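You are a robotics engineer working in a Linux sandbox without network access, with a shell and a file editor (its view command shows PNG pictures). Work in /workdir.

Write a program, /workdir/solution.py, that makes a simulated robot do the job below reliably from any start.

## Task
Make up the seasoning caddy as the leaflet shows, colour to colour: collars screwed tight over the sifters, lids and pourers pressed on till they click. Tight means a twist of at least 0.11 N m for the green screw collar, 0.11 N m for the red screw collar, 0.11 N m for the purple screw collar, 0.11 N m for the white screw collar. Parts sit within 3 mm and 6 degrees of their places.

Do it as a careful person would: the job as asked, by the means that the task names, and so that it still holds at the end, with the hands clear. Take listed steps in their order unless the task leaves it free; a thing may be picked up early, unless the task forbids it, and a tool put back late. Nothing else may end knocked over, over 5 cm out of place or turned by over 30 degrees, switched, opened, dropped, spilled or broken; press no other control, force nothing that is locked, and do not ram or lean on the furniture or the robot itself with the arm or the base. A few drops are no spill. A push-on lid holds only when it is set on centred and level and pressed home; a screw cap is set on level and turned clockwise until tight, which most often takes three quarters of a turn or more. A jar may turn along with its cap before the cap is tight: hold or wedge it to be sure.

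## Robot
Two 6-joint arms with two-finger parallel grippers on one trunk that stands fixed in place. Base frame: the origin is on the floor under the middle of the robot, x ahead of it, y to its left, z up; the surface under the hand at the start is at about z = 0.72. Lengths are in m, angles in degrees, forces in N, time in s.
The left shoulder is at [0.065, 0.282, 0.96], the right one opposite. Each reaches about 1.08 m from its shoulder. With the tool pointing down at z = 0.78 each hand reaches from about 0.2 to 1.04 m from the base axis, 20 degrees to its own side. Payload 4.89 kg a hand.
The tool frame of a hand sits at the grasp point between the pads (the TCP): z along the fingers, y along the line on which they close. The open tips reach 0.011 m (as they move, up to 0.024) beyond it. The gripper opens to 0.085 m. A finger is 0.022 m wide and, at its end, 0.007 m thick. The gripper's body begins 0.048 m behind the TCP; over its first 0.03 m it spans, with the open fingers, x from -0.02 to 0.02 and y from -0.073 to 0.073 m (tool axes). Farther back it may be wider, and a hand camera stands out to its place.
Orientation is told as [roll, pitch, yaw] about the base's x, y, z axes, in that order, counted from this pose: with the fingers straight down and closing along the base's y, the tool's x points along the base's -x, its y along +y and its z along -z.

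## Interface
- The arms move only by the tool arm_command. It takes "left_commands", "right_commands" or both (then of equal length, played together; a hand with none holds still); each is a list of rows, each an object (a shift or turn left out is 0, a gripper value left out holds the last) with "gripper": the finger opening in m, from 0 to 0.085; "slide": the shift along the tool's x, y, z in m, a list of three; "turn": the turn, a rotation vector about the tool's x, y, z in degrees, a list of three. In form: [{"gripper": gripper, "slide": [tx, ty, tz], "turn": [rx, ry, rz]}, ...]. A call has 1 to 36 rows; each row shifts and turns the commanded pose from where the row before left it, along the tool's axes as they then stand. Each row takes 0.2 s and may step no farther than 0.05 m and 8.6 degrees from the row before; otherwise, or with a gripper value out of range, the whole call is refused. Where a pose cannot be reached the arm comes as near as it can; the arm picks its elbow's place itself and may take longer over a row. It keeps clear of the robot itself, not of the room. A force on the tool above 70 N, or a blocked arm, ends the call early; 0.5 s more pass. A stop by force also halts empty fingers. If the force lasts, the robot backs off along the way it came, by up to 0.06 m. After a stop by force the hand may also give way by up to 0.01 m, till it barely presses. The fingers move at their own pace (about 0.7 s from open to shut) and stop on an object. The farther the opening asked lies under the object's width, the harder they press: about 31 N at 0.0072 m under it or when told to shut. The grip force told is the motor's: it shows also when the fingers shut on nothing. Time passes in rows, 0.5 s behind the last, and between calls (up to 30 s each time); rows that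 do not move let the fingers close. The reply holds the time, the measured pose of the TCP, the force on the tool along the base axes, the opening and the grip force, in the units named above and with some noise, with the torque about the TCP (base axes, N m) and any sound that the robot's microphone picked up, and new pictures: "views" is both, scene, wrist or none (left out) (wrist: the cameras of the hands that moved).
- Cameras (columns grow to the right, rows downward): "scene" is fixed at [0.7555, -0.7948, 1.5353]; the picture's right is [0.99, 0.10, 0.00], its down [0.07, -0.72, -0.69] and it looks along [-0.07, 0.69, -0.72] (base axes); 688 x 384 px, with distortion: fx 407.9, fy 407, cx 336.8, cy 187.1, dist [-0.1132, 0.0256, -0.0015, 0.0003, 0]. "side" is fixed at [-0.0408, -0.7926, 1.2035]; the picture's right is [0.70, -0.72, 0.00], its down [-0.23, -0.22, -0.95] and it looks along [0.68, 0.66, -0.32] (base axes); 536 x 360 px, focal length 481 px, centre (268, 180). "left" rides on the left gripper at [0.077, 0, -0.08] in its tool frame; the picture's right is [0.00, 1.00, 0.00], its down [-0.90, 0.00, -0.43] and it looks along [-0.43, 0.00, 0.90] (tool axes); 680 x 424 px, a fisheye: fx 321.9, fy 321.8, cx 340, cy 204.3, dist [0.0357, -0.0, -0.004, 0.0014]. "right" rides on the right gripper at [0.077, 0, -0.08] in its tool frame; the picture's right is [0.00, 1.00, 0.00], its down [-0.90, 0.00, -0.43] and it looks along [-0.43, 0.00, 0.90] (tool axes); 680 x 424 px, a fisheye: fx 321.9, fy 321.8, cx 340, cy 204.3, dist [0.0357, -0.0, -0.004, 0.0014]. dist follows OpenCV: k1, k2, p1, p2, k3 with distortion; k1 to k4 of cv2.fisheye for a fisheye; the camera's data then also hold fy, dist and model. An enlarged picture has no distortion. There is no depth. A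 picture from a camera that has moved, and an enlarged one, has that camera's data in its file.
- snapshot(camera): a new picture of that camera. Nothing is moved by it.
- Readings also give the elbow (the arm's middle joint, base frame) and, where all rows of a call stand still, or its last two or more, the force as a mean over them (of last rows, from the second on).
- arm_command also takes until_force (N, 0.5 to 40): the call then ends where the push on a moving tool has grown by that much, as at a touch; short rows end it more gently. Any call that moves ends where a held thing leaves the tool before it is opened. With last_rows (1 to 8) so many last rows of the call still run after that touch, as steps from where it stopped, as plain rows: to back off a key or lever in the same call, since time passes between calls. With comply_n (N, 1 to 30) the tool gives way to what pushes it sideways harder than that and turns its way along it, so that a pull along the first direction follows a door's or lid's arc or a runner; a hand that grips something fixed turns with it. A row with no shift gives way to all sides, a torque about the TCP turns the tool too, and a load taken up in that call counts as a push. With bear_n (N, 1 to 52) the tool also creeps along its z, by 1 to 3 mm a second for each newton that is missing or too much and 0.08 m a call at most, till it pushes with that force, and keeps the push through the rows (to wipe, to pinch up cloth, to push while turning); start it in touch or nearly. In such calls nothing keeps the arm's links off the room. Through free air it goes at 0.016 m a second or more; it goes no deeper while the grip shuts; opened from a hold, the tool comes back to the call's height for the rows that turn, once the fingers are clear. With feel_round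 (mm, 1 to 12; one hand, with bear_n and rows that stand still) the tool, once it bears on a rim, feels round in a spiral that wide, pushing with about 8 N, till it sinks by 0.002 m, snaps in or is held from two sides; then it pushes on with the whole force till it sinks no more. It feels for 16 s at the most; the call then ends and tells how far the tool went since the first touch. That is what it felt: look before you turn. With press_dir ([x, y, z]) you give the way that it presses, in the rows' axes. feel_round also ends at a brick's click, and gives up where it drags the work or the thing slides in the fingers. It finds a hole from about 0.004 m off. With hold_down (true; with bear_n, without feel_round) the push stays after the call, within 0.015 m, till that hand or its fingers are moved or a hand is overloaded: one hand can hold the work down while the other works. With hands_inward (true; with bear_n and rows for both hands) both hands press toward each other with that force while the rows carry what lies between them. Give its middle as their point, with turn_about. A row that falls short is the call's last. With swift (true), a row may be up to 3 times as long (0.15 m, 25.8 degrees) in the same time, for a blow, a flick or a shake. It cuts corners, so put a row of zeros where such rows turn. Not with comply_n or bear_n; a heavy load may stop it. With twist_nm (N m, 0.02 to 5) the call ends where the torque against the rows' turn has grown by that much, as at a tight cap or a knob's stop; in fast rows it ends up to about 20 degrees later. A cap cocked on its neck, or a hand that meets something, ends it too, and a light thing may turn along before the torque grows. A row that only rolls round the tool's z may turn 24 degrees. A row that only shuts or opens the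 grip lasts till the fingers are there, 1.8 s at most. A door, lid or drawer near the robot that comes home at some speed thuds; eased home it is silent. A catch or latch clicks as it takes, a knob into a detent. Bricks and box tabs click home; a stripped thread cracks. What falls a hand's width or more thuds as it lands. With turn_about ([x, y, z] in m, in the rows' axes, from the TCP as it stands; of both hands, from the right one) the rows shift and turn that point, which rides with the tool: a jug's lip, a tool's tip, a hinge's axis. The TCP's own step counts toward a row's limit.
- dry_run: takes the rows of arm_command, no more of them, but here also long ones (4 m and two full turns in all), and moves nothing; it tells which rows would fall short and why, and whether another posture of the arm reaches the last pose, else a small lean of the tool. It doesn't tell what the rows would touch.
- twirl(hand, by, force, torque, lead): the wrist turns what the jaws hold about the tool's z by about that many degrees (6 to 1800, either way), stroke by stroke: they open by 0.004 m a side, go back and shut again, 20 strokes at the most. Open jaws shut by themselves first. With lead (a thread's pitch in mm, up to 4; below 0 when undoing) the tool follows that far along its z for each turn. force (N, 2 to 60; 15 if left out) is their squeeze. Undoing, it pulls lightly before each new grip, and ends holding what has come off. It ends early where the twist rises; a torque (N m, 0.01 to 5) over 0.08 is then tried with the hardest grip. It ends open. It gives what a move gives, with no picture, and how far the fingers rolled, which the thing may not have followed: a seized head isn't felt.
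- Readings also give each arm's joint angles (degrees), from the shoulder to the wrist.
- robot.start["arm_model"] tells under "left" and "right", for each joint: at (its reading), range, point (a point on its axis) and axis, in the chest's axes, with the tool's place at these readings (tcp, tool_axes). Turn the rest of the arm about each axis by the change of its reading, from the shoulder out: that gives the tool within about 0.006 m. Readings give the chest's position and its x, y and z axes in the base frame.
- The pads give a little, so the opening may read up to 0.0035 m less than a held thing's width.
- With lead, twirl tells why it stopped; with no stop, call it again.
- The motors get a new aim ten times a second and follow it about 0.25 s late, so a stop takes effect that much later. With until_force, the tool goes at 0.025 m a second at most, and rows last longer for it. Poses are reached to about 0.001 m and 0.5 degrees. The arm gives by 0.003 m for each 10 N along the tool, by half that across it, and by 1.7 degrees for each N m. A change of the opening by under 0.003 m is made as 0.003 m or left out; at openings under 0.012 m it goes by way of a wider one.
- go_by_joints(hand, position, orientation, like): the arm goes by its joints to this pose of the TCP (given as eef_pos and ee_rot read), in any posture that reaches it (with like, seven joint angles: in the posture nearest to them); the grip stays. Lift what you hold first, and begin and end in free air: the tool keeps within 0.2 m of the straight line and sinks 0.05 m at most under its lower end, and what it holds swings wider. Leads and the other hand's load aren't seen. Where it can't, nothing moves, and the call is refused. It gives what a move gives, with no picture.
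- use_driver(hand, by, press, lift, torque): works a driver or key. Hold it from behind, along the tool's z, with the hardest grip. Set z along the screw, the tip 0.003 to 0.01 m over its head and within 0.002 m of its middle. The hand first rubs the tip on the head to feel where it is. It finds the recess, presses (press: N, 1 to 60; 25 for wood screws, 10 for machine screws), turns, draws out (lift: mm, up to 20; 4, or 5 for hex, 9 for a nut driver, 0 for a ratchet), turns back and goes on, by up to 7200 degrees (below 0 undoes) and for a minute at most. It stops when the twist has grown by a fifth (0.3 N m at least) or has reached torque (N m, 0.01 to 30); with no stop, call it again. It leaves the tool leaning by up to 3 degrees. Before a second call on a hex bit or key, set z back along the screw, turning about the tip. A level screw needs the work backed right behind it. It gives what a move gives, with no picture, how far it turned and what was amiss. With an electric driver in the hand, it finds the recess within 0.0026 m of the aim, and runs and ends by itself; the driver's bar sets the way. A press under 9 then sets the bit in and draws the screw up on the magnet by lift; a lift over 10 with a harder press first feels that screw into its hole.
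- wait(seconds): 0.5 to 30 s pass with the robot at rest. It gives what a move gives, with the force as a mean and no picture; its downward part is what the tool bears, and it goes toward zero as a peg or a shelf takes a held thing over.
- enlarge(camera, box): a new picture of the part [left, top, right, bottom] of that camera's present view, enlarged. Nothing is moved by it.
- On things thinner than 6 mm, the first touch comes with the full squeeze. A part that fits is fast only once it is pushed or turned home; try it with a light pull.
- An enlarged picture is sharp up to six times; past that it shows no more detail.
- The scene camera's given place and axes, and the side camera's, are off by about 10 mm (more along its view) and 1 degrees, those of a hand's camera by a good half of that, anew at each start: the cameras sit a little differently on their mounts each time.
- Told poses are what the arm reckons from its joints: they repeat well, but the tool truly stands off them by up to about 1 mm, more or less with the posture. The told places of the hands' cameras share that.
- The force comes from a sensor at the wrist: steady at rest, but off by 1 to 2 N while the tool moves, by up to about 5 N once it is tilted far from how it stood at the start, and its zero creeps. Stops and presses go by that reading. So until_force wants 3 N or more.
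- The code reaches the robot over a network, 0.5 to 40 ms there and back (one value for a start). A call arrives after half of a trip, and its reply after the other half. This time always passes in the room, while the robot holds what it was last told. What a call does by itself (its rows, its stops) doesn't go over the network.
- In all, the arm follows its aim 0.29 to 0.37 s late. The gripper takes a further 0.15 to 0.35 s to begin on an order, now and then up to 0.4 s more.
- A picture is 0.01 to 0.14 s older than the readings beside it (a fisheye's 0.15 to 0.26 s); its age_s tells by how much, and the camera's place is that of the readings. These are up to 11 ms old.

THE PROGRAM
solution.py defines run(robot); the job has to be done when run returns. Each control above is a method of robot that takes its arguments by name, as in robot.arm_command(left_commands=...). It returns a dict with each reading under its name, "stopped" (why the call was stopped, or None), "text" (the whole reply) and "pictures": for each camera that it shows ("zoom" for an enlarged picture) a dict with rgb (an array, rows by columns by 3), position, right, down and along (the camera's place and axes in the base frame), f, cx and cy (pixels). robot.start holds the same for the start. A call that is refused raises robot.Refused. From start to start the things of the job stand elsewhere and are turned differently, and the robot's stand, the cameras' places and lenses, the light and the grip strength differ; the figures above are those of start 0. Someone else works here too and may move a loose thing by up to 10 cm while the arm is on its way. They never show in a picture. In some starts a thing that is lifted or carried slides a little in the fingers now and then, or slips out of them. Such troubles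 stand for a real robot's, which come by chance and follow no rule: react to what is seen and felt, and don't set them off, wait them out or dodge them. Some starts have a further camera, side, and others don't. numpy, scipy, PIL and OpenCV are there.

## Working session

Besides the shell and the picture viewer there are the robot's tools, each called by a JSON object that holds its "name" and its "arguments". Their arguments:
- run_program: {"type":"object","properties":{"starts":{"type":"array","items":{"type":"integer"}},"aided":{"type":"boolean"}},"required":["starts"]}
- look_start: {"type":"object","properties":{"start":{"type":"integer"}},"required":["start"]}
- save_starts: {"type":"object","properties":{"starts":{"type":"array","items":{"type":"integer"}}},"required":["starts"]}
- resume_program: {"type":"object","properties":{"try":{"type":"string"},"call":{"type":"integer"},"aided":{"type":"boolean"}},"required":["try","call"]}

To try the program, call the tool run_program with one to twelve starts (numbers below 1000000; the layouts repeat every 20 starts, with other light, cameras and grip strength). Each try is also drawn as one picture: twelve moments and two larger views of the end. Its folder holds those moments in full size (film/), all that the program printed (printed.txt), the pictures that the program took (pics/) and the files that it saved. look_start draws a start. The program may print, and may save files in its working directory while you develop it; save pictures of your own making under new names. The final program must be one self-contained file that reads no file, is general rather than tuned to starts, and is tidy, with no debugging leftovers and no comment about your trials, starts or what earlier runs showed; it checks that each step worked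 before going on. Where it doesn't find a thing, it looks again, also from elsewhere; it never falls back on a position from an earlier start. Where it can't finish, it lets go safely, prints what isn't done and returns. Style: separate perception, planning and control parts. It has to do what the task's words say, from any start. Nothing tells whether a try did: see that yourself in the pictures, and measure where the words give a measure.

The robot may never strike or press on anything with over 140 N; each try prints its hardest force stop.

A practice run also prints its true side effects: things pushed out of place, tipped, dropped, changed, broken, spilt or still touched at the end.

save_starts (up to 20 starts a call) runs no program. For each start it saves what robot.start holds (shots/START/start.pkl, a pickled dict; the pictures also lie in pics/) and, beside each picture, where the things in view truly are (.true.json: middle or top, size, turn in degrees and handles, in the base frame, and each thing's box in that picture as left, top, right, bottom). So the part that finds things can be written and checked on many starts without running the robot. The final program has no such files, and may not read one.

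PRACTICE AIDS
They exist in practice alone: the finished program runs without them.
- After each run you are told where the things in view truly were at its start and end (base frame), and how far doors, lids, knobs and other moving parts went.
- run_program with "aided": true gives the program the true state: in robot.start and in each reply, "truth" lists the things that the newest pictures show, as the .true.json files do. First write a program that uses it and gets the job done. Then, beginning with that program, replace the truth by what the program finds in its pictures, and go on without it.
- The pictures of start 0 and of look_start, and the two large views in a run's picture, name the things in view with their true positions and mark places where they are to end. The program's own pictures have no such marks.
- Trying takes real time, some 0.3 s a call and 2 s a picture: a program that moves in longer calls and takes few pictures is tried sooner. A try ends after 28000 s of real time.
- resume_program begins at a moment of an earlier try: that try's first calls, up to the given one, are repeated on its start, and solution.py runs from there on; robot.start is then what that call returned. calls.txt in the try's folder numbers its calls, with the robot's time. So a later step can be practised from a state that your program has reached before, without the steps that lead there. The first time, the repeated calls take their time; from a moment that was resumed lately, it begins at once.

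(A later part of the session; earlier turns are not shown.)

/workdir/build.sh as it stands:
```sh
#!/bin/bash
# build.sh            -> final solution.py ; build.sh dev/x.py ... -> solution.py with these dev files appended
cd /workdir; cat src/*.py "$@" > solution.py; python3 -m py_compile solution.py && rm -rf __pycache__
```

{"name": "run_program", "arguments": {"starts": [1,13,14,16,9,6]}}

```text
start 1: the program ran to its end; ended at 792 s after 485 calls; force stops 0; side effects: none; picture: runs/035_start1/film.png
truly, at the start (base frame, m): oak caddy middle [0.665, -0.1, 0.739], turned -90.0 degrees; oregano jar middle [0.509, -0.171, 0.763], turned -132.0 degrees; steel sifter middle [0.729, 0.093, 0.725], turned -150.0 degrees; chilli jar middle [0.631, -0.427, 0.763], turned 154.0 degrees; steel sifter middle [0.791, 0.102, 0.725], turned -91.0 degrees; garlic jar middle [0.742, -0.393, 0.763], turned 24.0 degrees; steel sifter middle [0.4, 0.161, 0.725], turned 86.0 degrees; parmesan jar middle [0.487, -0.046, 0.763], turned 34.0 degrees; steel sifter middle [0.803, 0.039, 0.725], turned 78.0 degrees; oil cruet middle [0.438, -0.296, 0.783], turned -63.0 degrees; vinegar cruet middle [0.818, -0.302, 0.783], turned -52.0 degrees; green screw collar middle [0.737, 0.219, 0.731], turned 100.0 degrees; green shaker lid middle [0.639, 0.196, 0.725], turned -162.0 degrees; red screw collar middle [0.544, 0.112, 0.731], turned -89.0 degrees; red shaker lid middle [0.474, 0.042, 0.725], turned -47.0 degrees; purple screw collar middle [0.826, -0.158, 0.731], turned 92.0 degrees
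truly, at the end (base frame, m): oak caddy middle [0.665, -0.1, 0.739], turned -90.0 degrees; oregano jar middle [0.624, -0.019, 0.773], turned 180.0 degrees; steel sifter middle [0.729, 0.093, 0.725], turned -150.0 degrees; chilli jar middle [0.623, -0.182, 0.773], turned 180.0 degrees; steel sifter middle [0.706, -0.018, 0.813], turned -118.0 degrees; garlic jar middle [0.706, -0.018, 0.773], turned 0.0 degrees; steel sifter middle [0.4, 0.161, 0.725], turned 86.0 degrees; parmesan jar middle [0.487, -0.046, 0.763], turned 34.0 degrees; steel sifter middle [0.803, 0.039, 0.725], turned 78.0 degrees; oil cruet middle [0.436, -0.294, 0.783], turned -63.0 degrees; vinegar cruet middle [0.707, -0.1, 0.793], turned 0.0 degrees; green screw collar middle [0.737, 0.219, 0.731], turned 100.0 degrees; green shaker lid middle [0.639, 0.196, 0.725], turned -162.0 degrees; red screw collar middle [0.544, 0.112, 0.731], turned -89.0 degrees; red shaker lid middle [0.474, 0.042, 0.725], turned -47.0 degrees; purple screw collar middle [0.706, -0.018, 0.817], turned 38.0 degrees
Trying again: the right arm was stopped: stopped in row 3 (right hand): the force on the tool changed by as much as was asked; the commanded pose now lies on the row's line, as far along as the tool got.
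Trying again: DROP lid purple 0.002.
Trying again: DROP pourer brown 0.002.
The caddy is made up.

start 13: the program ran to its end; ended at 855 s after 523 calls; force stops 0; side effects: none; picture: runs/035_start13/film.png
truly, at the start (base frame, m): oak caddy middle [0.665, -0.15, 0.739], turned -90.0 degrees; oregano jar middle [0.552, -0.352, 0.763], turned -164.0 degrees; steel sifter middle [0.7, 0.021, 0.725], turned 169.0 degrees; chilli jar middle [0.801, -0.295, 0.763], turned 77.0 degrees; steel sifter middle [0.439, -0.054, 0.725], turned 121.0 degrees; garlic jar middle [0.527, -0.44, 0.763], turned -157.0 degrees; steel sifter middle [0.802, 0.061, 0.725], turned -107.0 degrees; parmesan jar middle [0.527, -0.141, 0.763], turned 60.0 degrees; steel sifter middle [0.894, 0.105, 0.725], turned 28.0 degrees; oil cruet middle [0.941, -0.42, 0.783], turned 71.0 degrees; vinegar cruet middle [0.657, -0.359, 0.783], turned -132.0 degrees; green screw collar middle [0.74, 0.197, 0.731], turned 100.0 degrees; green shaker lid middle [0.827, 0.131, 0.725], turned 15.0 degrees; red screw collar middle [0.54, 0.175, 0.731], turned -64.0 degrees; red shaker lid middle [0.799, -0.013, 0.725], turned -104.0 degrees; purple screw collar middle [0.917, 0.188, 0.731], turned -28.0 degrees
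truly, at the end (base frame, m): oak caddy middle [0.659, -0.148, 0.739], turned -95.0 degrees; oregano jar middle [0.624, -0.063, 0.773], turned 175.0 degrees; steel sifter middle [0.707, -0.069, 0.813], turned 150.0 degrees; chilli jar middle [0.611, -0.227, 0.773], turned 85.0 degrees; steel sifter middle [0.439, -0.054, 0.725], turned 121.0 degrees; garlic jar middle [0.708, -0.069, 0.773], turned 179.0 degrees; steel sifter middle [0.802, 0.061, 0.725], turned -107.0 degrees; parmesan jar middle [0.527, -0.141, 0.763], turned 60.0 degrees; steel sifter middle [0.894, 0.105, 0.725], turned 28.0 degrees; oil cruet middle [0.941, -0.42, 0.783], turned 71.0 degrees; vinegar cruet middle [0.701, -0.152, 0.793], turned -95.0 degrees; green screw collar middle [0.74, 0.197, 0.731], turned 100.0 degrees; green shaker lid middle [0.827, 0.131, 0.725], turned 15.0 degrees; red screw collar middle [0.54, 0.175, 0.731], turned -64.0 degrees; red shaker lid middle [0.799, -0.013, 0.725], turned -104.0 degrees; purple screw collar middle [0.708, -0.069, 0.817], turned -145.0 degrees
Trying again: the sifter is not where it was.
Trying again: the caddy is not where it was.
Trying again: DROP lid purple 0.002.
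Trying again: DROP pourer brown 0.002.
The caddy is made up.

start 14: the program ran to its end; ended at 736 s after 445 calls; force stops 0; side effects: none; picture: runs/035_start14/film.png
truly, at the start (base frame, m): oak caddy middle [0.486, -0.199, 0.739], turned -174.0 degrees; oregano jar middle [0.664, -0.356, 0.763], turned -37.0 degrees; steel sifter middle [0.387, -0.034, 0.725], turned 34.0 degrees; chilli jar middle [0.734, -0.491, 0.763], turned 156.0 degrees; steel sifter middle [0.781, 0.109, 0.725], turned -154.0 degrees; garlic jar middle [0.558, -0.42, 0.763], turned -6.0 degrees; steel sifter middle [0.667, 0.181, 0.725], turned 79.0 degrees; parmesan jar middle [0.336, -0.355, 0.763], turned -33.0 degrees; steel sifter middle [0.387, 0.127, 0.725], turned -9.0 degrees; oil cruet middle [0.641, -0.47, 0.783], turned 90.0 degrees; vinegar cruet middle [0.394, -0.491, 0.783], turned -159.0 degrees; green screw collar middle [0.645, 0.104, 0.731], turned 70.0 degrees; green shaker lid middle [0.6, 0.191, 0.725], turned -167.0 degrees; red screw collar middle [0.563, 0.094, 0.731], turned 55.0 degrees; red shaker lid middle [0.834, 0.18, 0.725], turned 59.0 degrees; purple screw collar middle [0.52, 0.173, 0.731], turned 165.0 degrees
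truly, at the end (base frame, m): oak caddy middle [0.486, -0.199, 0.739], turned -174.0 degrees; oregano jar middle [0.564, -0.15, 0.773], turned 95.0 degrees; steel sifter middle [0.387, -0.034, 0.725], turned 34.0 degrees; chilli jar middle [0.399, -0.165, 0.773], turned -175.0 degrees; steel sifter middle [0.781, 0.109, 0.725], turned -154.0 degrees; garlic jar middle [0.572, -0.231, 0.773], turned 6.0 degrees; steel sifter middle [0.667, 0.181, 0.725], turned 79.0 degrees; parmesan jar middle [0.336, -0.355, 0.763], turned -33.0 degrees; steel sifter middle [0.571, -0.231, 0.813], turned -49.0 degrees; oil cruet middle [0.641, -0.466, 0.783], turned 90.0 degrees; vinegar cruet middle [0.49, -0.24, 0.793], turned -174.0 degrees; green screw collar middle [0.645, 0.104, 0.731], turned 70.0 degrees; green shaker lid middle [0.6, 0.191, 0.725], turned -167.0 degrees; red screw collar middle [0.563, 0.094, 0.731], turned 55.0 degrees; red shaker lid middle [0.834, 0.18, 0.725], turned 59.0 degrees; purple screw collar middle [0.572, -0.231, 0.817], turned 79.0 degrees
Trying again: the right arm was stopped: stopped in row 3 (right hand): the force on the tool changed by as much as was asked; the commanded pose now lies on the row's line, as far along as the tool got.
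Trying again: DROP lid purple 0.002.
Trying again: DROP pourer brown 0.002.
The caddy is made up.

start 16: the program ran to its end; ended at 810 s after 502 calls; force stops 0; side effects: none; picture: runs/035_start16/film.png
truly, at the start (base frame, m): oak caddy middle [0.515, -0.15, 0.739], turned -90.0 degrees; oregano jar middle [0.28, -0.332, 0.763], turned -98.0 degrees; steel sifter middle [0.665, -0.174, 0.725], turned -30.0 degrees; chilli jar middle [0.432, -0.397, 0.763], turned -46.0 degrees; steel sifter middle [0.512, 0.114, 0.725], turned 105.0 degrees; garlic jar middle [0.676, -0.268, 0.763], turned -8.0 degrees; steel sifter middle [0.535, 0.21, 0.725], turned 13.0 degrees; parmesan jar middle [0.32, -0.132, 0.763], turned -87.0 degrees; steel sifter middle [0.658, 0.2, 0.725], turned -18.0 degrees; oil cruet middle [0.531, -0.405, 0.783], turned 175.0 degrees; vinegar cruet middle [0.65, -0.423, 0.783], turned -105.0 degrees; green screw collar middle [0.347, 0.117, 0.731], turned 67.0 degrees; green shaker lid middle [0.449, 0.064, 0.725], turned 98.0 degrees; red screw collar middle [0.622, 0.123, 0.731], turned 144.0 degrees; red shaker lid middle [0.545, 0.05, 0.725], turned -97.0 degrees; purple screw collar middle [0.681, -0.035, 0.731], turned 179.0 degrees
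truly, at the end (base frame, m): oak caddy middle [0.515, -0.15, 0.739], turned -90.0 degrees; oregano jar middle [0.474, -0.068, 0.773], turned -90.0 degrees; steel sifter middle [0.556, -0.067, 0.813], turned -15.0 degrees; chilli jar middle [0.473, -0.232, 0.773], turned -90.0 degrees; steel sifter middle [0.512, 0.114, 0.725], turned 105.0 degrees; garlic jar middle [0.557, -0.067, 0.773], turned -90.0 degrees; steel sifter middle [0.535, 0.21, 0.725], turned 13.0 degrees; parmesan jar middle [0.32, -0.132, 0.763], turned -87.0 degrees; steel sifter middle [0.658, 0.2, 0.725], turned -18.0 degrees; oil cruet middle [0.531, -0.402, 0.783], turned 176.0 degrees; vinegar cruet middle [0.555, -0.15, 0.793], turned 0.0 degrees; green screw collar middle [0.347, 0.117, 0.731], turned 67.0 degrees; green shaker lid middle [0.449, 0.064, 0.725], turned 98.0 degrees; red screw collar middle [0.622, 0.123, 0.731], turned 144.0 degrees; red shaker lid middle [0.545, 0.05, 0.725], turned -97.0 degrees; purple screw collar middle [0.557, -0.067, 0.817], turned -123.0 degrees
Trying again: the purple jar is not where it was.
Trying again: the right arm was stopped: stopped in row 3 (right hand): the force on the tool changed by as much as was asked; the commanded pose now lies on the row's line, as far along as the tool got.
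Trying again: DROP lid purple 0.002.
Trying again: DROP pourer brown 0.002.
The caddy is made up.

start 9: the program ran to its end; ended at 786 s after 488 calls; force stops 0; side effects: none; picture: runs/035_start9/film.png
truly, at the start (base frame, m): oak caddy middle [0.526, -0.056, 0.739], turned -87.0 degrees; oregano jar middle [0.316, -0.047, 0.763], turned -4.0 degrees; steel sifter middle [0.558, 0.219, 0.725], turned -120.0 degrees; chilli jar middle [0.334, -0.37, 0.763], turned 70.0 degrees; steel sifter middle [0.778, 0.281, 0.725], turned -120.0 degrees; garlic jar middle [0.482, -0.322, 0.763], turned 173.0 degrees; steel sifter middle [0.481, 0.306, 0.725], turned -77.0 degrees; parmesan jar middle [0.538, -0.248, 0.763], turned -2.0 degrees; steel sifter middle [0.693, 0.247, 0.725], turned -170.0 degrees; oil cruet middle [0.556, -0.367, 0.783], turned 99.0 degrees; vinegar cruet middle [0.618, -0.264, 0.783], turned -123.0 degrees; green screw collar middle [0.437, 0.222, 0.731], turned 113.0 degrees; green shaker lid middle [0.33, 0.179, 0.725], turned 102.0 degrees; red screw collar middle [0.521, 0.141, 0.731], turned -135.0 degrees; red shaker lid middle [0.639, 0.152, 0.725], turned 158.0 degrees; purple screw collar middle [0.676, -0.007, 0.731], turned -156.0 degrees
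truly, at the end (base frame, m): oak caddy middle [0.526, -0.056, 0.739], turned -87.0 degrees; oregano jar middle [0.48, 0.024, 0.773], turned -87.0 degrees; steel sifter middle [0.564, 0.027, 0.813], turned -120.0 degrees; chilli jar middle [0.488, -0.14, 0.773], turned 93.0 degrees; steel sifter middle [0.778, 0.281, 0.725], turned -120.0 degrees; garlic jar middle [0.564, 0.028, 0.773], turned -179.0 degrees; steel sifter middle [0.481, 0.306, 0.725], turned -77.0 degrees; parmesan jar middle [0.538, -0.248, 0.763], turned -2.0 degrees; steel sifter middle [0.693, 0.247, 0.725], turned -170.0 degrees; oil cruet middle [0.556, -0.366, 0.783], turned 99.0 degrees; vinegar cruet middle [0.566, -0.055, 0.793], turned 2.0 degrees; green screw collar middle [0.437, 0.222, 0.731], turned 113.0 degrees; green shaker lid middle [0.33, 0.179, 0.725], turned 102.0 degrees; red screw collar middle [0.521, 0.141, 0.731], turned -135.0 degrees; red shaker lid middle [0.639, 0.152, 0.725], turned 158.0 degrees; purple screw collar middle [0.564, 0.028, 0.817], turned 157.0 degrees
Trying again: the right arm was stopped: stopped in row 3 (right hand): the force on the tool changed by as much as was asked; the commanded pose now lies on the row's line, as far along as the tool got.
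Trying again: DROP lid purple 0.002.
Trying again: DROP pourer brown 0.002.
The caddy is made up.

start 6: the program ran to its end; ended at 770 s after 477 calls; force stops 0; side effects: none; picture: runs/035_start6/film.png
truly, at the start (base frame, m): oak caddy middle [0.612, -0.044, 0.739], turned -89.0 degrees; oregano jar middle [0.43, -0.236, 0.763], turned -88.0 degrees; steel sifter middle [0.682, 0.212, 0.725], turned -87.0 degrees; chilli jar middle [0.756, -0.172, 0.763], turned 98.0 degrees; steel sifter middle [0.934, 0.295, 0.725], turned -36.0 degrees; garlic jar middle [0.635, -0.269, 0.763], turned -25.0 degrees; steel sifter middle [0.616, 0.219, 0.725], turned 100.0 degrees; parmesan jar middle [0.441, -0.106, 0.763], turned -5.0 degrees; steel sifter middle [0.712, 0.273, 0.725], turned -70.0 degrees; oil cruet middle [0.506, -0.364, 0.783], turned -57.0 degrees; vinegar cruet middle [0.763, -0.365, 0.783], turned 173.0 degrees; green screw collar middle [0.383, 0.16, 0.731], turned 72.0 degrees; green shaker lid middle [0.494, 0.167, 0.725], turned 84.0 degrees; red screw collar middle [0.615, 0.138, 0.731], turned 103.0 degrees; red shaker lid middle [0.53, 0.264, 0.725], turned 145.0 degrees; purple screw collar middle [0.758, -0.051, 0.731], turned 33.0 degrees
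truly, at the end (base frame, m): oak caddy middle [0.612, -0.044, 0.739], turned -89.0 degrees; oregano jar middle [0.569, 0.038, 0.773], turned -90.0 degrees; steel sifter middle [0.682, 0.212, 0.725], turned -87.0 degrees; chilli jar middle [0.572, -0.127, 0.773], turned 91.0 degrees; steel sifter middle [0.934, 0.295, 0.725], turned -36.0 degrees; garlic jar middle [0.653, 0.039, 0.773], turned 1.0 degrees; steel sifter middle [0.652, 0.038, 0.813], turned 87.0 degrees; parmesan jar middle [0.441, -0.106, 0.763], turned -5.0 degrees; steel sifter middle [0.712, 0.273, 0.725], turned -70.0 degrees; oil cruet middle [0.505, -0.363, 0.783], turned -57.0 degrees; vinegar cruet middle [0.653, -0.043, 0.793], turned -89.0 degrees; green screw collar middle [0.383, 0.16, 0.731], turned 72.0 degrees; green shaker lid middle [0.494, 0.167, 0.725], turned 84.0 degrees; red screw collar middle [0.615, 0.138, 0.731], turned 103.0 degrees; red shaker lid middle [0.53, 0.264, 0.725], turned 145.0 degrees; purple screw collar middle [0.653, 0.039, 0.817], turned -30.0 degrees
Trying again: the right arm was stopped: stopped in row 3 (right hand): the force on the tool changed by as much as was asked; the commanded pose now lies on the row's line, as far along as the tool got.
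Trying again: DROP lid purple 0.002.
Trying again: DROP pourer brown 0.002.
The caddy is made up.
```

```bash
cd /workdir; awk '/twirl/{f=1} f' runs/035_start13/trace.txt | grep -v "^  loose" | cut -c1-330 | head -22; grep -h -A12 "^DROP lid" runs/035_start*/trace.txt | grep "until_force': 35\|proud\|heard" | cut -c1-170;  grep -h twirl runs/031*/trace.txt runs/035*/trace.txt | grep "1260" | sed 's/.*\[.fingers/fingers/' | cut -c1-260 | sed 's/[0-9.]\+/#/g' | sort | uniq -c; sed -n '/^def fit_caddy/,/^def /p' src/30_caddy.py
```

```text
    514.3 twirl {'hand': 'right', 'by': 1260, 'force': 20, 'torque': 0.25, 'lead': 3.0} [706.7, -69.0, 832.6] F [-0.3, 0.2, 0.7] T [-0.01, -0.02, 0.0] w 0.0676 ['fingers rolled: 780.0', 'strokes: 7', 'stopped: the twist at the wrist rose to the torque asked for']
# 516.0 press_top collar purple 4
    523.5 arm_command {'until_force': 4} [705.0, -67.3, 851.2] F [-0.7, 0.1, 1.6] T [-0.04, -0.03, 0.02] w 0.0288 ['stopped in row 15 (right hand): UF']
  proud -0.6
 pic 72 top purple collar [707.4, -69.1, 806.0] d [2.0, -1.4] 0.0 q 0.86
# 525.0 square_up purple
 pic 73 top purple jar [707.5, -69.2, 730.0] d [1.8, -1.6] -7.0 q 0.83
 pic 74 top purple jar [707.4, -69.5, 730.0] d [1.8, -1.9] -0.3 q 0.86
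# 541.5 work_on lid purple
# 541.5 take right purple lid ([612.0, 129.4, 745.1], 45, 'lean', 0)
 pic 75 table purple lid [613.0, 129.1, 720.0] d [1.0, -0.3] 0.0 q 0.86
 pic 76 table purple lid [613.1, 129.3, 720.0] d [0.1, 0.2] 0.0 q 0.9
 pic 77 hand purple lid [1.0, 0.0, 25.2] d [0.3, 0.0, 0.0] [0.0, 0.0, 0.0] q 0.9 w 0.0428
 pic 78 caddy [664.4, -150.4] d [-0.8, -0.1] -0.1 q 0.27
# 565.3 recover the caddy is not where it was lid purple
# 565.3 find_caddy
 pic 81 caddy [659.5, -148.4] d [0.4, -0.1] 0.1 q 0.96
# 578.4 work_on lid purple
 pic 82 caddy [659.7, -148.2] d [0.2, 0.2] 0.0 q 0.95
 pic 83 hand purple lid [1.0, 0.1, 25.2] d [-0.0, 0.0, 0.0] [0.0, 0.0, 0.0] q 0.94 w 0.0428
 pic 84 top purple collar [707.6, -69.6, 806.0] d [-1.1, 1.3] 0.0 q 0.83
 pic 85 hand purple lid [1.0, 0.1, 25.2] d [0.0, 0.0, 0.0] [0.0, 0.0, 0.0] q 0.85 w 0.0428
    565.5 arm_command {'until_force': 35} [706.3, -18.1, 857.3] F [0.0, 0.4, 3.7] T [0.1, -0.05, 0.0] w 0.0133 ['heard: snap', 'stopped in row 22 (right hand): UF']
  proud -0.2
    625.0 arm_command {'until_force': 35} [707.7, -68.6, 856.8] F [-0.9, -0.1, 4.0] T [0.03, 0.04, 0.0] w 0.0132 ['heard: snap', 'stopped in row 21 (right hand): UF']
  proud -0.7
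    548.8 arm_command {'until_force': 35} [573.0, -231.1, 857.1] F [-1.2, -0.6, 4.2] T [-0.03, 0.05, -0.01] w 0.0157 ['heard: snap', 'stopped in row 18 (right hand): UF']
  proud -0.4
    588.1 arm_command {'until_force': 35} [556.3, -67.3, 857.6] F [-0.7, -1.2, 4.4] T [0.03, 0.06, 0.01] w 0.0159 ['heard: snap', 'stopped in row 19 (right hand): UF']
  proud 0.1
    573.2 arm_command {'until_force': 35} [653.2, 39.4, 857.6] F [-1.8, -0.5, 3.0] T [-0.04, -0.02, 0.02] w 0.0156 ['heard: snap', 'stopped in row 21 (right hand): UF']
  proud 0.1
    594.2 arm_command {'until_force': 35} [564.4, 28.3, 857.0] F [-1.5, 0.6, 3.4] T [-0.12, -0.02, 0.01] w 0.0161 ['heard: snap', 'stopped in row 20 (right hand): UF']
  proud -0.5
     70 fingers rolled: #', 'strokes: #', 'stopped: the twist at the wrist rose to the torque asked for']
      3 fingers rolled: #', 'strokes: #']
def fit_caddy(views, guess):
    """The caddy's exact pose from the edges of its top and its name tags."""
    edges = caddy_edges()
    step, quality = align(lambda x: [(view, edges.placed(guess.nudged(x))) for view in views],
                          (0.005, 0.005, 0, 0, 0, 0.03), (0.004, 0.003, 0.002, 0.001, 0.001))
    return guess.nudged(step), quality


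MOUNT_SPREADS = np.array([0.02, 0.02, 0, 0, 0, 0.05, 0.008, 0.008, 0.008, 0.012, 0.012, 0.012])


def mounted_scene(views, caddy, x):
```

```bash
cd /workdir; rm -rf old/src_g0; cp -r src old/src_g; ./build.sh; cat src/00_head.py src/10_things.py | head -190; cat src/20_views.py
```

```text
"""Makes up the seasoning caddy in the leaflet's order.

Jars go into their pockets, then come sifters, screw collars and lids, then the cruets and their pourers.
The file has five parts: what the things look like, perception, planning, control, and the job itself.
Lengths are in metres and angles in radians unless a name or a robot call says otherwise.
"""
import copy
import itertools
import re
from dataclasses import dataclass, field

import cv2
import numpy as np
from scipy.optimize import least_squares
from scipy.spatial.transform import Rotation

# ======================================================================================================================
# The things
# ======================================================================================================================

TABLE = 0.72
UP = np.array([0.0, 0.0, 1.0])
WORK_AREA = (0.18, -0.70, 1.02, 0.42)  # least x, least y, greatest x, greatest y

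CADDY_HALF = (0.131, 0.089)
CADDY_HEIGHT = 0.038
POCKET_PITCH = (0.082, 0.041)
POCKET_HALF = 0.0253
POCKET_FLOOR = 0.010
TAG_ROW = 0.0785
TAG_HALF = (0.028, 0.007)
POCKETS = {"purple": (-1, 1), "brown": (0, 1), "white": (1, 1), "green": (-1, -1), "yellow": (0, -1), "red": (1, -1)}

LEAFLET_HALF_WIDTH = 0.21
LEAFLET_HEIGHT = 0.27
LEAFLET_LEAN = np.radians(30)
LEAFLET_DEPTH = 0.19  # from its lower edge to the wall that it stands against

SHAKER_COLOURS = ("white", "purple", "red", "green")
CRUET_COLOURS = ("brown", "yellow")
PAINT = {"white": (225, 225, 222), "purple": (105, 58, 150), "red": (200, 48, 42), "green": (60, 130, 54),
         "yellow": (226, 192, 45), "brown": (135, 84, 50), "oak": (180, 125, 75), "grey": (130, 130, 130)}

THREAD_PITCH = 0.003
THREAD_TRAVEL = 0.006  # from where a collar first rests on its jar to where it is tight
STEPS = ("jar", "sifter", "collar", "lid", "cruet", "pourer")
BASE_OF = {"sifter": "jar", "collar": "sifter", "lid": "collar", "pourer": "cruet"}
SEAT_HEIGHTS = {"sifter": 0.078, "collar": -0.002, "lid": 0.016, "pourer": 0.112}  # of its foot over its base's foot


@dataclass(frozen=True)
class Shape:
    """A kind of part as it stands upright, measured from the middle of its foot.

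    A contour is (square or not, height, half width, where it shows). SIDE edges show on the side toward the camera;
    so do TOP and FOOT edges, and all round from above or from below; UPPER and UNDER ones only from above or from
    below; an OUTLINE only against the background. The hull is made of rings given by the first three of these.
    """
    height: float
    radius: float
    contours: tuple
    hull: tuple
    band: tuple  # the heights between which its side is most plainly seen; on a bottle, those of the label
    colours: tuple
    attitudes: tuple  # in which it can rest on the table; the first is how it is laid out

    @property
    def square(self):
        return self.hull[0][0]


SIDE, TOP, FOOT, UPPER, UNDER, OUTLINE = range(6)
UPRIGHT, LYING, OVERTURNED = range(3)
POURER_CAP = 0.0204
SIFTER_PLUG = 0.0148
GLASS_CORNER = 0.0075
FILL_HALF = 0.0217
FILL_FOOT = (True, 0.004, FILL_HALF, FOOT)  # shows plainly only while a bottle lies on its side
SHAPES = {
    "jar": Shape(0.086, 0.024,
                 ((False, 0.086, 0.0159, TOP), (False, 0.086, 0.0189, TOP), (True, 0.0618, FILL_HALF, TOP),
                  (True, 0.0561, 0.024, SIDE), (True, 0.034, 0.024, SIDE), (True, 0.0015, 0.024, FOOT)),
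                 ((True, 0, 0.024), (True, 0.033, 0.024), (True, 0.066, 0.024), (False, 0.086, 0.0195)),
                 (0.034, 0.0561), SHAKER_COLOURS, (UPRIGHT, LYING)),
    "cruet": Shape(0.126, 0.024,
                   ((False, 0.126, 0.0075, TOP), (False, 0.1254, 0.0102, TOP), (False, 0.1118, 0.0135, TOP),
                    (True, 0.0795, FILL_HALF, TOP), (True, 0.0596, 0.024, SIDE), (True, 0.0375, 0.024, SIDE),
                    (True, 0.0012, 0.024, FOOT)),
                   ((True, 0, 0.024), (True, 0.045, 0.024), (True, 0.089, 0.024), (False, 0.126, 0.011)),
                   (0.0375, 0.0596), CRUET_COLOURS, (UPRIGHT, LYING)),
    "sifter": Shape(0.011, 0.019,
                    ((False, 0.0105, 0.01865, TOP), (False, 0.008, 0.01865, UNDER), (False, 0.0, 0.0138, UNDER)),
                    ((False, 0, SIFTER_PLUG), (False, 0.008, 0.0194), (False, 0.011, 0.0194)),
                    (0.008, 0.011), ("grey",), (UPRIGHT, OVERTURNED)),
    "collar": Shape(0.022, 0.0235,
                    ((False, 0.022, 0.0145, UPPER), (False, 0.022, 0.01735, UPPER), (False, 0.0159, 0.02295, TOP),
                     (False, 0.0, 0.0232, FOOT), (False, 0.0, 0.0205, UNDER)),
                    ((False, 0, 0.024), (False, 0.016, 0.024), (False, 0.022, 0.0185)),
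                    (0, 0.016), SHAKER_COLOURS, (UPRIGHT, LYING, OVERTURNED)),
    "lid": Shape(0.011, 0.0215,
                 ((False, 0.0109, 0.02055, TOP), (False, 0.0, 0.0216, FOOT), (False, 0.0, 0.0193, UNDER)),
                 ((False, 0, 0.022), (False, 0.011, 0.022)),
                 (0, 0.011), SHAKER_COLOURS, (UPRIGHT, LYING, OVERTURNED)),
    "pourer": Shape(0.0485, 0.014,
                    ((False, 0.0485, 0.0015, TOP), (False, 0.0485, 0.0024, OUTLINE), (False, POURER_CAP, 0.006, FOOT),
                     (False, POURER_CAP, 0.012, UPPER), (False, 0.0177, 0.0141, OUTLINE), (False, 0.0002, 0.0141, FOOT),
                     (False, 0.0012, 0.0105, UNDER)),
                    ((False, 0, 0.0145), (False, POURER_CAP, 0.0145), (False, 0.0485, 0.003)),
                    (0, POURER_CAP), CRUET_COLOURS, (LYING, UPRIGHT)),
}
PAINTED_RINGS = {  # (height, radius) of circles on which a part shows its colour: upright, and overturned
    "sifter": (((0.011, 0.0155), (0.011, 0.0165)), ((0, 0.005), (0, 0.01))),
    "collar": (((0.022, 0.016), (0.016, 0.021)), ((0, 0.022),)),
    "lid": (((0.011, 0.004), (0.011, 0.0115), (0.011, 0.017)), ((0, 0.02), (0.008, 0.004))),
}


def unit(v):
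    return v / np.linalg.norm(v, axis=-1, keepdims=True)


def turn(axis, angle):
    """The rotation matrix about an axis, given by its letter or as a unit vector."""
    axis = np.eye(3)["xyz".index(axis)] if isinstance(axis, str) else axis
    return Rotation.from_rotvec(axis * angle).as_matrix()


def level_gap(a, b):
    """The distance between two points as seen from above."""
    return np.hypot(a[0] - b[0], a[1] - b[1])


def wrap(angle, period=2 * np.pi):
    return (angle + period / 2) % period - period / 2


@dataclass
class Pose:
    p: np.ndarray
    R: np.ndarray = field(default_factory=lambda: np.eye(3))

    @staticmethod
    def flat(x, y, z=TABLE, yaw=0.0):
        return Pose(np.array([x, y, z], float), turn("z", yaw))

    @property
    def yaw(self):
        return np.arctan2(-self.R[0, 1], self.R[1, 1])

    def __matmul__(self, other):
        return Pose(self.p + self.R @ other.p, self.R @ other.R)

    def inverse(self):
        return Pose(-self.R.T @ self.p, self.R.T)

    def to_world(self, points):
        return np.asarray(points) @ self.R.T + self.p

    def to_local(self, points):
        return (np.asarray(points) - self.p) @ self.R

    def shifted(self, shift):
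        return Pose(self.p + shift, self.R)

    def nudged(self, step):
        """Shifted by step[:3] and turned by step[3:], both along its own axes."""
        return self @ Pose(np.asarray(step[:3], float), Rotation.from_rotvec(step[3:6]).as_matrix())


@dataclass(eq=False)
class Thing:
    kind: str
    colour: str
    pose: Pose
    score: float = 0.0

    @property
    def shape(self):
        return SHAPES[self.kind]

    @property
    def attitude(self):
        rise = self.pose.R[2, 2]
        return LYING if abs(rise) < 0.35 else UPRIGHT if rise > 0 else OVERTURNED

    @property
    def slant(self):
        """The sine of the angle between its axis and the vertical."""
        return np.hypot(*self.pose.R[:2, 2])

# ======================================================================================================================
# Perception: pictures and edge fitting
# ======================================================================================================================

class View:
    """An enlarged picture of a hand's camera, with the camera's pose and a mask of what the fingers hide."""

    def __init__(self, picture, hand, tool, opening):
        self.hand, self.tool, self.opening = hand, tool, opening
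        self.rgb = picture["rgb"]
        self.focus, self.centre = picture["f"], np.array([picture["cx"], picture["cy"]])
        self.camera = self.told = tool @ CAMERA_IN_TOOL
        self.smooth = cv2.GaussianBlur(self.rgb.astype(np.float32), (0, 0), 1.2)
        self.clear = self.finger_mask(0.010)

    def mounted(self, error):
        """This view with its camera moved on its mount by a shift and a turn along the tool's axes."""
        view = copy.copy(self)
        R = self.tool.R
        view.camera = Pose(self.told.p + R @ error[:3], Rotation.from_rotvec(R @ error[3:]).as_matrix() @ self.told.R)
        return view

    def calibrated(self, error):
        view = self.mounted(error)
        view.clear = view.finger_mask(0.0008)
        return view

    def finger_mask(self, margin):
        mask = np.ones(self.rgb.shape[:2], np.uint8)
        for low, high in [*hand_boxes(self.opening)[:4], PALM]:
            self.blank(mask, self.tool.to_world(list(itertools.product(*zip(low - margin, high + margin)))))
        mask[:3] = mask[-3:] = mask[:, :3] = mask[:, -3:] = 0
        return mask

    def blank(self, mask, points):
        cv2.fillConvexPoly(mask, cv2.convexHull(self.project(points).clip(-2e4, 2e4).astype(np.int32)), 0)

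    def without(self, things):
        """This view with whatever these things hide masked out."""
        view = copy.copy(self)
        view.clear = self.clear.copy()
        for thing in things:
            self.blank(view.clear, thing.outline())
        return view

    def project(self, points):
        local = self.camera.to_local(points)
        return self.focus * local[..., :2] / np.maximum(local[..., 2:], 1e-3) + self.centre

    def rays(self, pixels):
        slope = (np.asarray(pixels) - self.centre) / self.focus
        return unit(np.concatenate([slope, np.ones_like(slope[..., :1])], -1) @ self.camera.R.T)

    def colours(self, pixels):
        return cv2.remap(self.smooth, pixels.astype(np.float32), None, cv2.INTER_LINEAR, None, cv2.BORDER_REPLICATE)

    def sees(self, pixels):
        return cv2.remap(self.clear, pixels.astype(np.float32), None, cv2.INTER_NEAREST) > 0

    def pixels_per_metre(self, point):
        return self.focus / self.camera.to_local(point)[2]


@dataclass
class Edges:
    """Points on the edges of a model, their directions, and how much each one counts."""
    points: np.ndarray
    tangents: np.ndarray
    weights: np.ndarray

    @staticmethod
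    def joined(parts):
        return Edges(*(np.concatenate([getattr(part, name) for part in parts])
                       for name in ("points", "tangents", "weights")))

    def placed(self, pose):
        return Edges(pose.to_world(self.points), self.tangents @ pose.R.T, self.weights)


def line_edges(start, end, count):
    start, end = np.asarray(start, float), np.asarray(end, float)
    return Edges(np.linspace(start, end, count), np.tile(unit(end - start), (count, 1)), np.ones(count))


def rectangle_edges(middle, half_x, half_y, corner, count):
    sides = []
    for sign in (-1, 1):
        sides.append(line_edges((corner - half_x, sign * half_y, 0), (half_x - corner, sign * half_y, 0), count))
        sides.append(line_edges((sign * half_x, corner - half_y, 0), (sign * half_x, half_y - corner, 0), count))
    return Edges.joined(sides).placed(Pose(np.asarray(middle, float)))


def contour_edges(square, height, half):
    if square:
        return rectangle_edges(UP * height, half, half, 0.006, 14)
    angles = np.linspace(0, 2 * np.pi, 56, endpoint=False)
    outward = np.stack([np.cos(angles), np.sin(angles), 0 * angles], 1)
    return Edges(outward * half + UP * height, np.cross(UP, outward), np.ones(len(angles)))


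def flank_edges(eye, low, high, low_radius, high_radius):
    """The two outlines of a cone about the z axis, as seen from the eye."""
    lines = []
    for sign in (-1, 1):
        spread = np.arccos(min(1.0, low_radius / np.hypot(eye[0], eye[1])))
        angle = np.arctan2(eye[1], eye[0]) + sign * spread
        outward = np.array([np.cos(angle), np.sin(angle), 0])
        lines.append(line_edges(outward * low_radius + UP * low, outward * high_radius + UP * high, 14))
    return Edges.joined(lines)


def square_flanks(eye, low, high, half):
    """The left and right outlines of a square prism with rounded corners, as seen from the eye."""
    inset = half - GLASS_CORNER
    lines = []
    for corner in itertools.product((-inset, inset), (-inset, inset), (0,)):
        both = flank_edges(eye - corner, low, high, GLASS_CORNER, GLASS_CORNER).placed(Pose(np.array(corner)))
        lines += [(both.points[0], both.points[13]), (both.points[14], both.points[27])]
    bearings = [wrap(np.arctan2(*(foot - eye)[1::-1]) - np.arctan2(-eye[1], -eye[0])) for foot, _ in lines]
    return Edges.joined([line_edges(*lines[pick(bearings)], 14) for pick in (np.argmin, np.argmax)])


def showing(where, facing, from_above):
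    """Which points of a contour show, by how squarely the part's side faces the camera there."""
    if where == OUTLINE:
        return (facing < -0.08) & (facing > -0.7) if from_above else facing > 0.08
    all_round = where in ((TOP, UPPER) if from_above else (FOOT, UNDER))
    return all_round | ((facing > 0.08) & (where in (SIDE, TOP, FOOT)))


def spout_flanks(eye):
    """The outlines of a pourer's spout, as far as its cap does not hide them."""
    edges = flank_edges(eye, 0.032, 0.047, 0.0038, 0.0025)
    if eye[2] < POURER_CAP:
        crossing = eye + (edges.points - eye) * (POURER_CAP - eye[2]) / (edges.points[:, 2:] - eye[2])
        edges.weights *= np.hypot(*crossing[:, :2].T) > SHAPES["pourer"].radius
    return edges


def part_edges(kind, pose, view, above=-1.0):
    """The edges of a part that a view can show; contours lower than `above` are taken as hidden."""
    shape, eye = SHAPES[kind], pose.to_local(view.camera.p)
    lying = abs(pose.R[2, 2]) < 0.5
    parts = []
    for square, height, half, where in shape.contours + (FILL_FOOT,) * int(shape.square and lying):
        if height < above:
            continue
        edges = contour_edges(square, height, half)
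        outward = np.cross(edges.tangents, UP)
        outward *= np.sign((outward * edges.points).sum(1))[:, None]
        edges.weights = 1.0 * showing(where, (unit(eye - edges.points) * outward).sum(1), eye[2] > height)
        if half < 0.007:
            edges.weights *= np.sqrt(half / 0.014) * (eye[2] > 0.06) * (half * view.pixels_per_metre(pose.p) > 5)
        parts.append(edges)
    if shape.square and above < shape.band[0]:
        flanks = [square_flanks(eye, shape.band[0] + 0.001, shape.band[1] - 0.001, shape.radius + 0.0002)]
        if lying:
            flanks.append(square_flanks(eye, 0.008, shape.band[0] - 0.004, FILL_HALF))
        parts.append(Edges.joined(flanks))
        parts[-1].weights *= np.hypot(*eye[:2]) > 0.05
    if kind == "pourer":
        parts += [flank_edges(eye, 0.002, 0.016, 0.0141, 0.0141), spout_flanks(eye)]
    return Edges.joined(parts).placed(pose)


def caddy_edges():
    tags = [rectangle_edges((column * POCKET_PITCH[0], row * TAG_ROW, CADDY_HEIGHT + 0.0004), *TAG_HALF, 0.002, 9)
            for column, row in POCKETS.values()]
    return Edges.joined(tags + [rectangle_edges(UP * CADDY_HEIGHT, *CADDY_HALF, 0.004, 24)])


def nearest_edges(view, edges, reach):
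    """Searches across each projected model edge. Returns the picture's edge points, their normals and weights."""
    pixels = view.project(edges.points)
    along = unit(view.project(edges.points + 1e-4 * edges.tangents) - pixels + 1e-9)
    across = along[:, ::-1] * (1, -1)
    offsets = np.arange(-round(reach) - 2, round(reach) + 3.0)
    line = pixels[:, None] + offsets[:, None] * across[:, None]
    profile = sum(view.colours(line + step * along[:, None]) for step in (-2.5, 0, 2.5)) / 3
    slope = np.linalg.norm(profile[:, 2:] - profile[:, :-2], axis=2)
    before, here, after, offsets = slope[:, :-2], slope[:, 1:-1], slope[:, 2:], offsets[2:-2]
    peaks = here * (here >= before) * (here >= after)
    best = np.argmax(np.sqrt(peaks) * np.exp(-(offsets / reach) ** 2), axis=1)
    a, b, c, peak = (values[np.arange(len(best)), best] for values in (before, here, after, peaks))
    shift = offsets[best] + np.clip(0.5 * (a - c) / np.minimum(a - 2 * b + c, -1e-6), -0.5, 0.5)
    found = pixels + shift[:, None] * across
    counts = edges.weights * (view.sees(pixels[None]) & view.sees(found[None]))[0]
    return found, across, counts * peak ** 2 / (peak ** 2 + 16), counts


def align(scene, spreads, reaches):
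    """Finds the parameters, near zero by their spreads, at which the model's edges lie on the pictures' edges.

    scene(parameters) gives pairs of a view and the edges in it. The reaches, in metres, narrow the search step by
    step. Also returns the share of the model's visible edges that the pictures bear out.
    """
    spreads = np.asarray(spreads, float)
    free = np.flatnonzero(spreads)
    x = np.zeros(len(spreads))
    for reach in reaches:
        pairs = scene(x)
        scales = [view.pixels_per_metre(edges.points.mean(0)) for view, edges in pairs]
        spans = [float(np.clip(reach * scale, 2, 60)) for scale in scales]
        found, across, weights, counts = map(np.concatenate, zip(*(
            nearest_edges(view, edges, span) for (view, edges), span in zip(pairs, spans))))
        spans = np.repeat(spans, [len(edges.points) for _, edges in pairs])

        def gaps(parameters):
            pixels = np.concatenate([view.project(edges.points) for view, edges in scene(parameters)])
            return ((pixels - found) * across).sum(1) / (0.3 * spans)

        gap = gaps(x)
        slopes = np.stack([(gaps(x + 0.01 * step) - gap) / 0.01 for step in np.diag(spreads)[free]], 1)
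        step = np.zeros(len(free))
        for _ in range(6):
            trust = weights / (1 + (gap + slopes @ step) ** 2)
            step = -np.linalg.solve(slopes.T @ (trust[:, None] * slopes) + np.eye(len(free)),
                                    slopes.T @ (trust * gap) + x[free] / spreads[free])
        x[free] += step * spreads[free]
    borne_out = weights * (abs(gap + slopes @ step) < 1.5)
    return x, borne_out.sum() / max(counts.sum(), 30)


def best_alignment(scene, spreads, reaches, starts):
    """Like align, but where the fit is not good it begins again from these other parameters and keeps the best."""
    best = align(scene, spreads, reaches)
    for start in starts:
        if best[1] > 0.8:
            break
        x, quality = align(lambda x: scene(start + x), spreads, reaches)
        if quality > best[1] + 0.04:
            best = (start + x, quality)
    return best


def ring_of_starts(distance):
    return [distance * turn("z", angle)[:, 0] for angle in np.radians(np.arange(0, 360, 45))]
```

```bash
cd /workdir; python3 - <<'EOF'
import ast,re
src=open('solution.py').read(); t=ast.parse(src)
defs=[n.name for n in ast.walk(t) if isinstance(n,(ast.FunctionDef,ast.ClassDef))]+[x.id for n in t.body if isinstance(n,ast.Assign) for tg in n.targets for x in ast.walk(tg) if isinstance(x,ast.Name)]
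print('unused',[d for d in defs if len(re.findall(r'\b'+d+r'\b',src))<2 and not d.startswith('__')])
print([l for l in src.splitlines() if re.search(r'open\(|pickle|truth|debug|TODO|trial|start \d|imwrite|time\.sleep',l)])
print([l for l in src.splitlines() if 'print(' in l]); print(len(src.splitlines()))
EOF
```

```text
unused []
[]
['            print(f"Looking again: {trouble}.")', '            print(f"Trying again: {setback}.")', '            print(f"The {arm.hand} arm could not withdraw: {trouble}.")', '        print(f"Giving up: {trouble}.")', '    print(f"Not done: {left}." if left else "The caddy is made up.")']
2402
```

```bash
cd /workdir; ./build.sh; md5sum solution.py; tail -14 solution.py; ls runs | sed 's/.*_start//' | sort -nu | tr '\n' ' '
```

```text
303215a8e9b15e9292b0830eb1eac34b  solution.py
        except Setback as trouble:
            print(f"The {arm.hand} arm could not withdraw: {trouble}.")


def run(robot):
    cell = Cell(robot)
    try:
        first_survey(cell)
        assemble(cell)
    except Stuck as trouble:
        print(f"Giving up: {trouble}.")
    withdraw(cell)
    left = ", ".join(f"{kind} ({colour})" for kind, colour in still_to_do(cell))
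    print(f"Not done: {left}." if left else "The caddy is made up.")
0 1 2 3 4 5 6 7 8 9 10 11 12 13 14 15 16 17 18 20 21 22 23 24 25 26 27 28 29 30 31 32 33 34 35 36 37 38 39 40 41 42 43 44 45 46 47 48 49 50 51 52 53 54 55 56 57 58 59 60 61 62 63 64 65 66 67 68 69 70 71 72 73 74 75 76 77 78 79 80 81 82 83 84 85 86 87 88 89 92 93 
```

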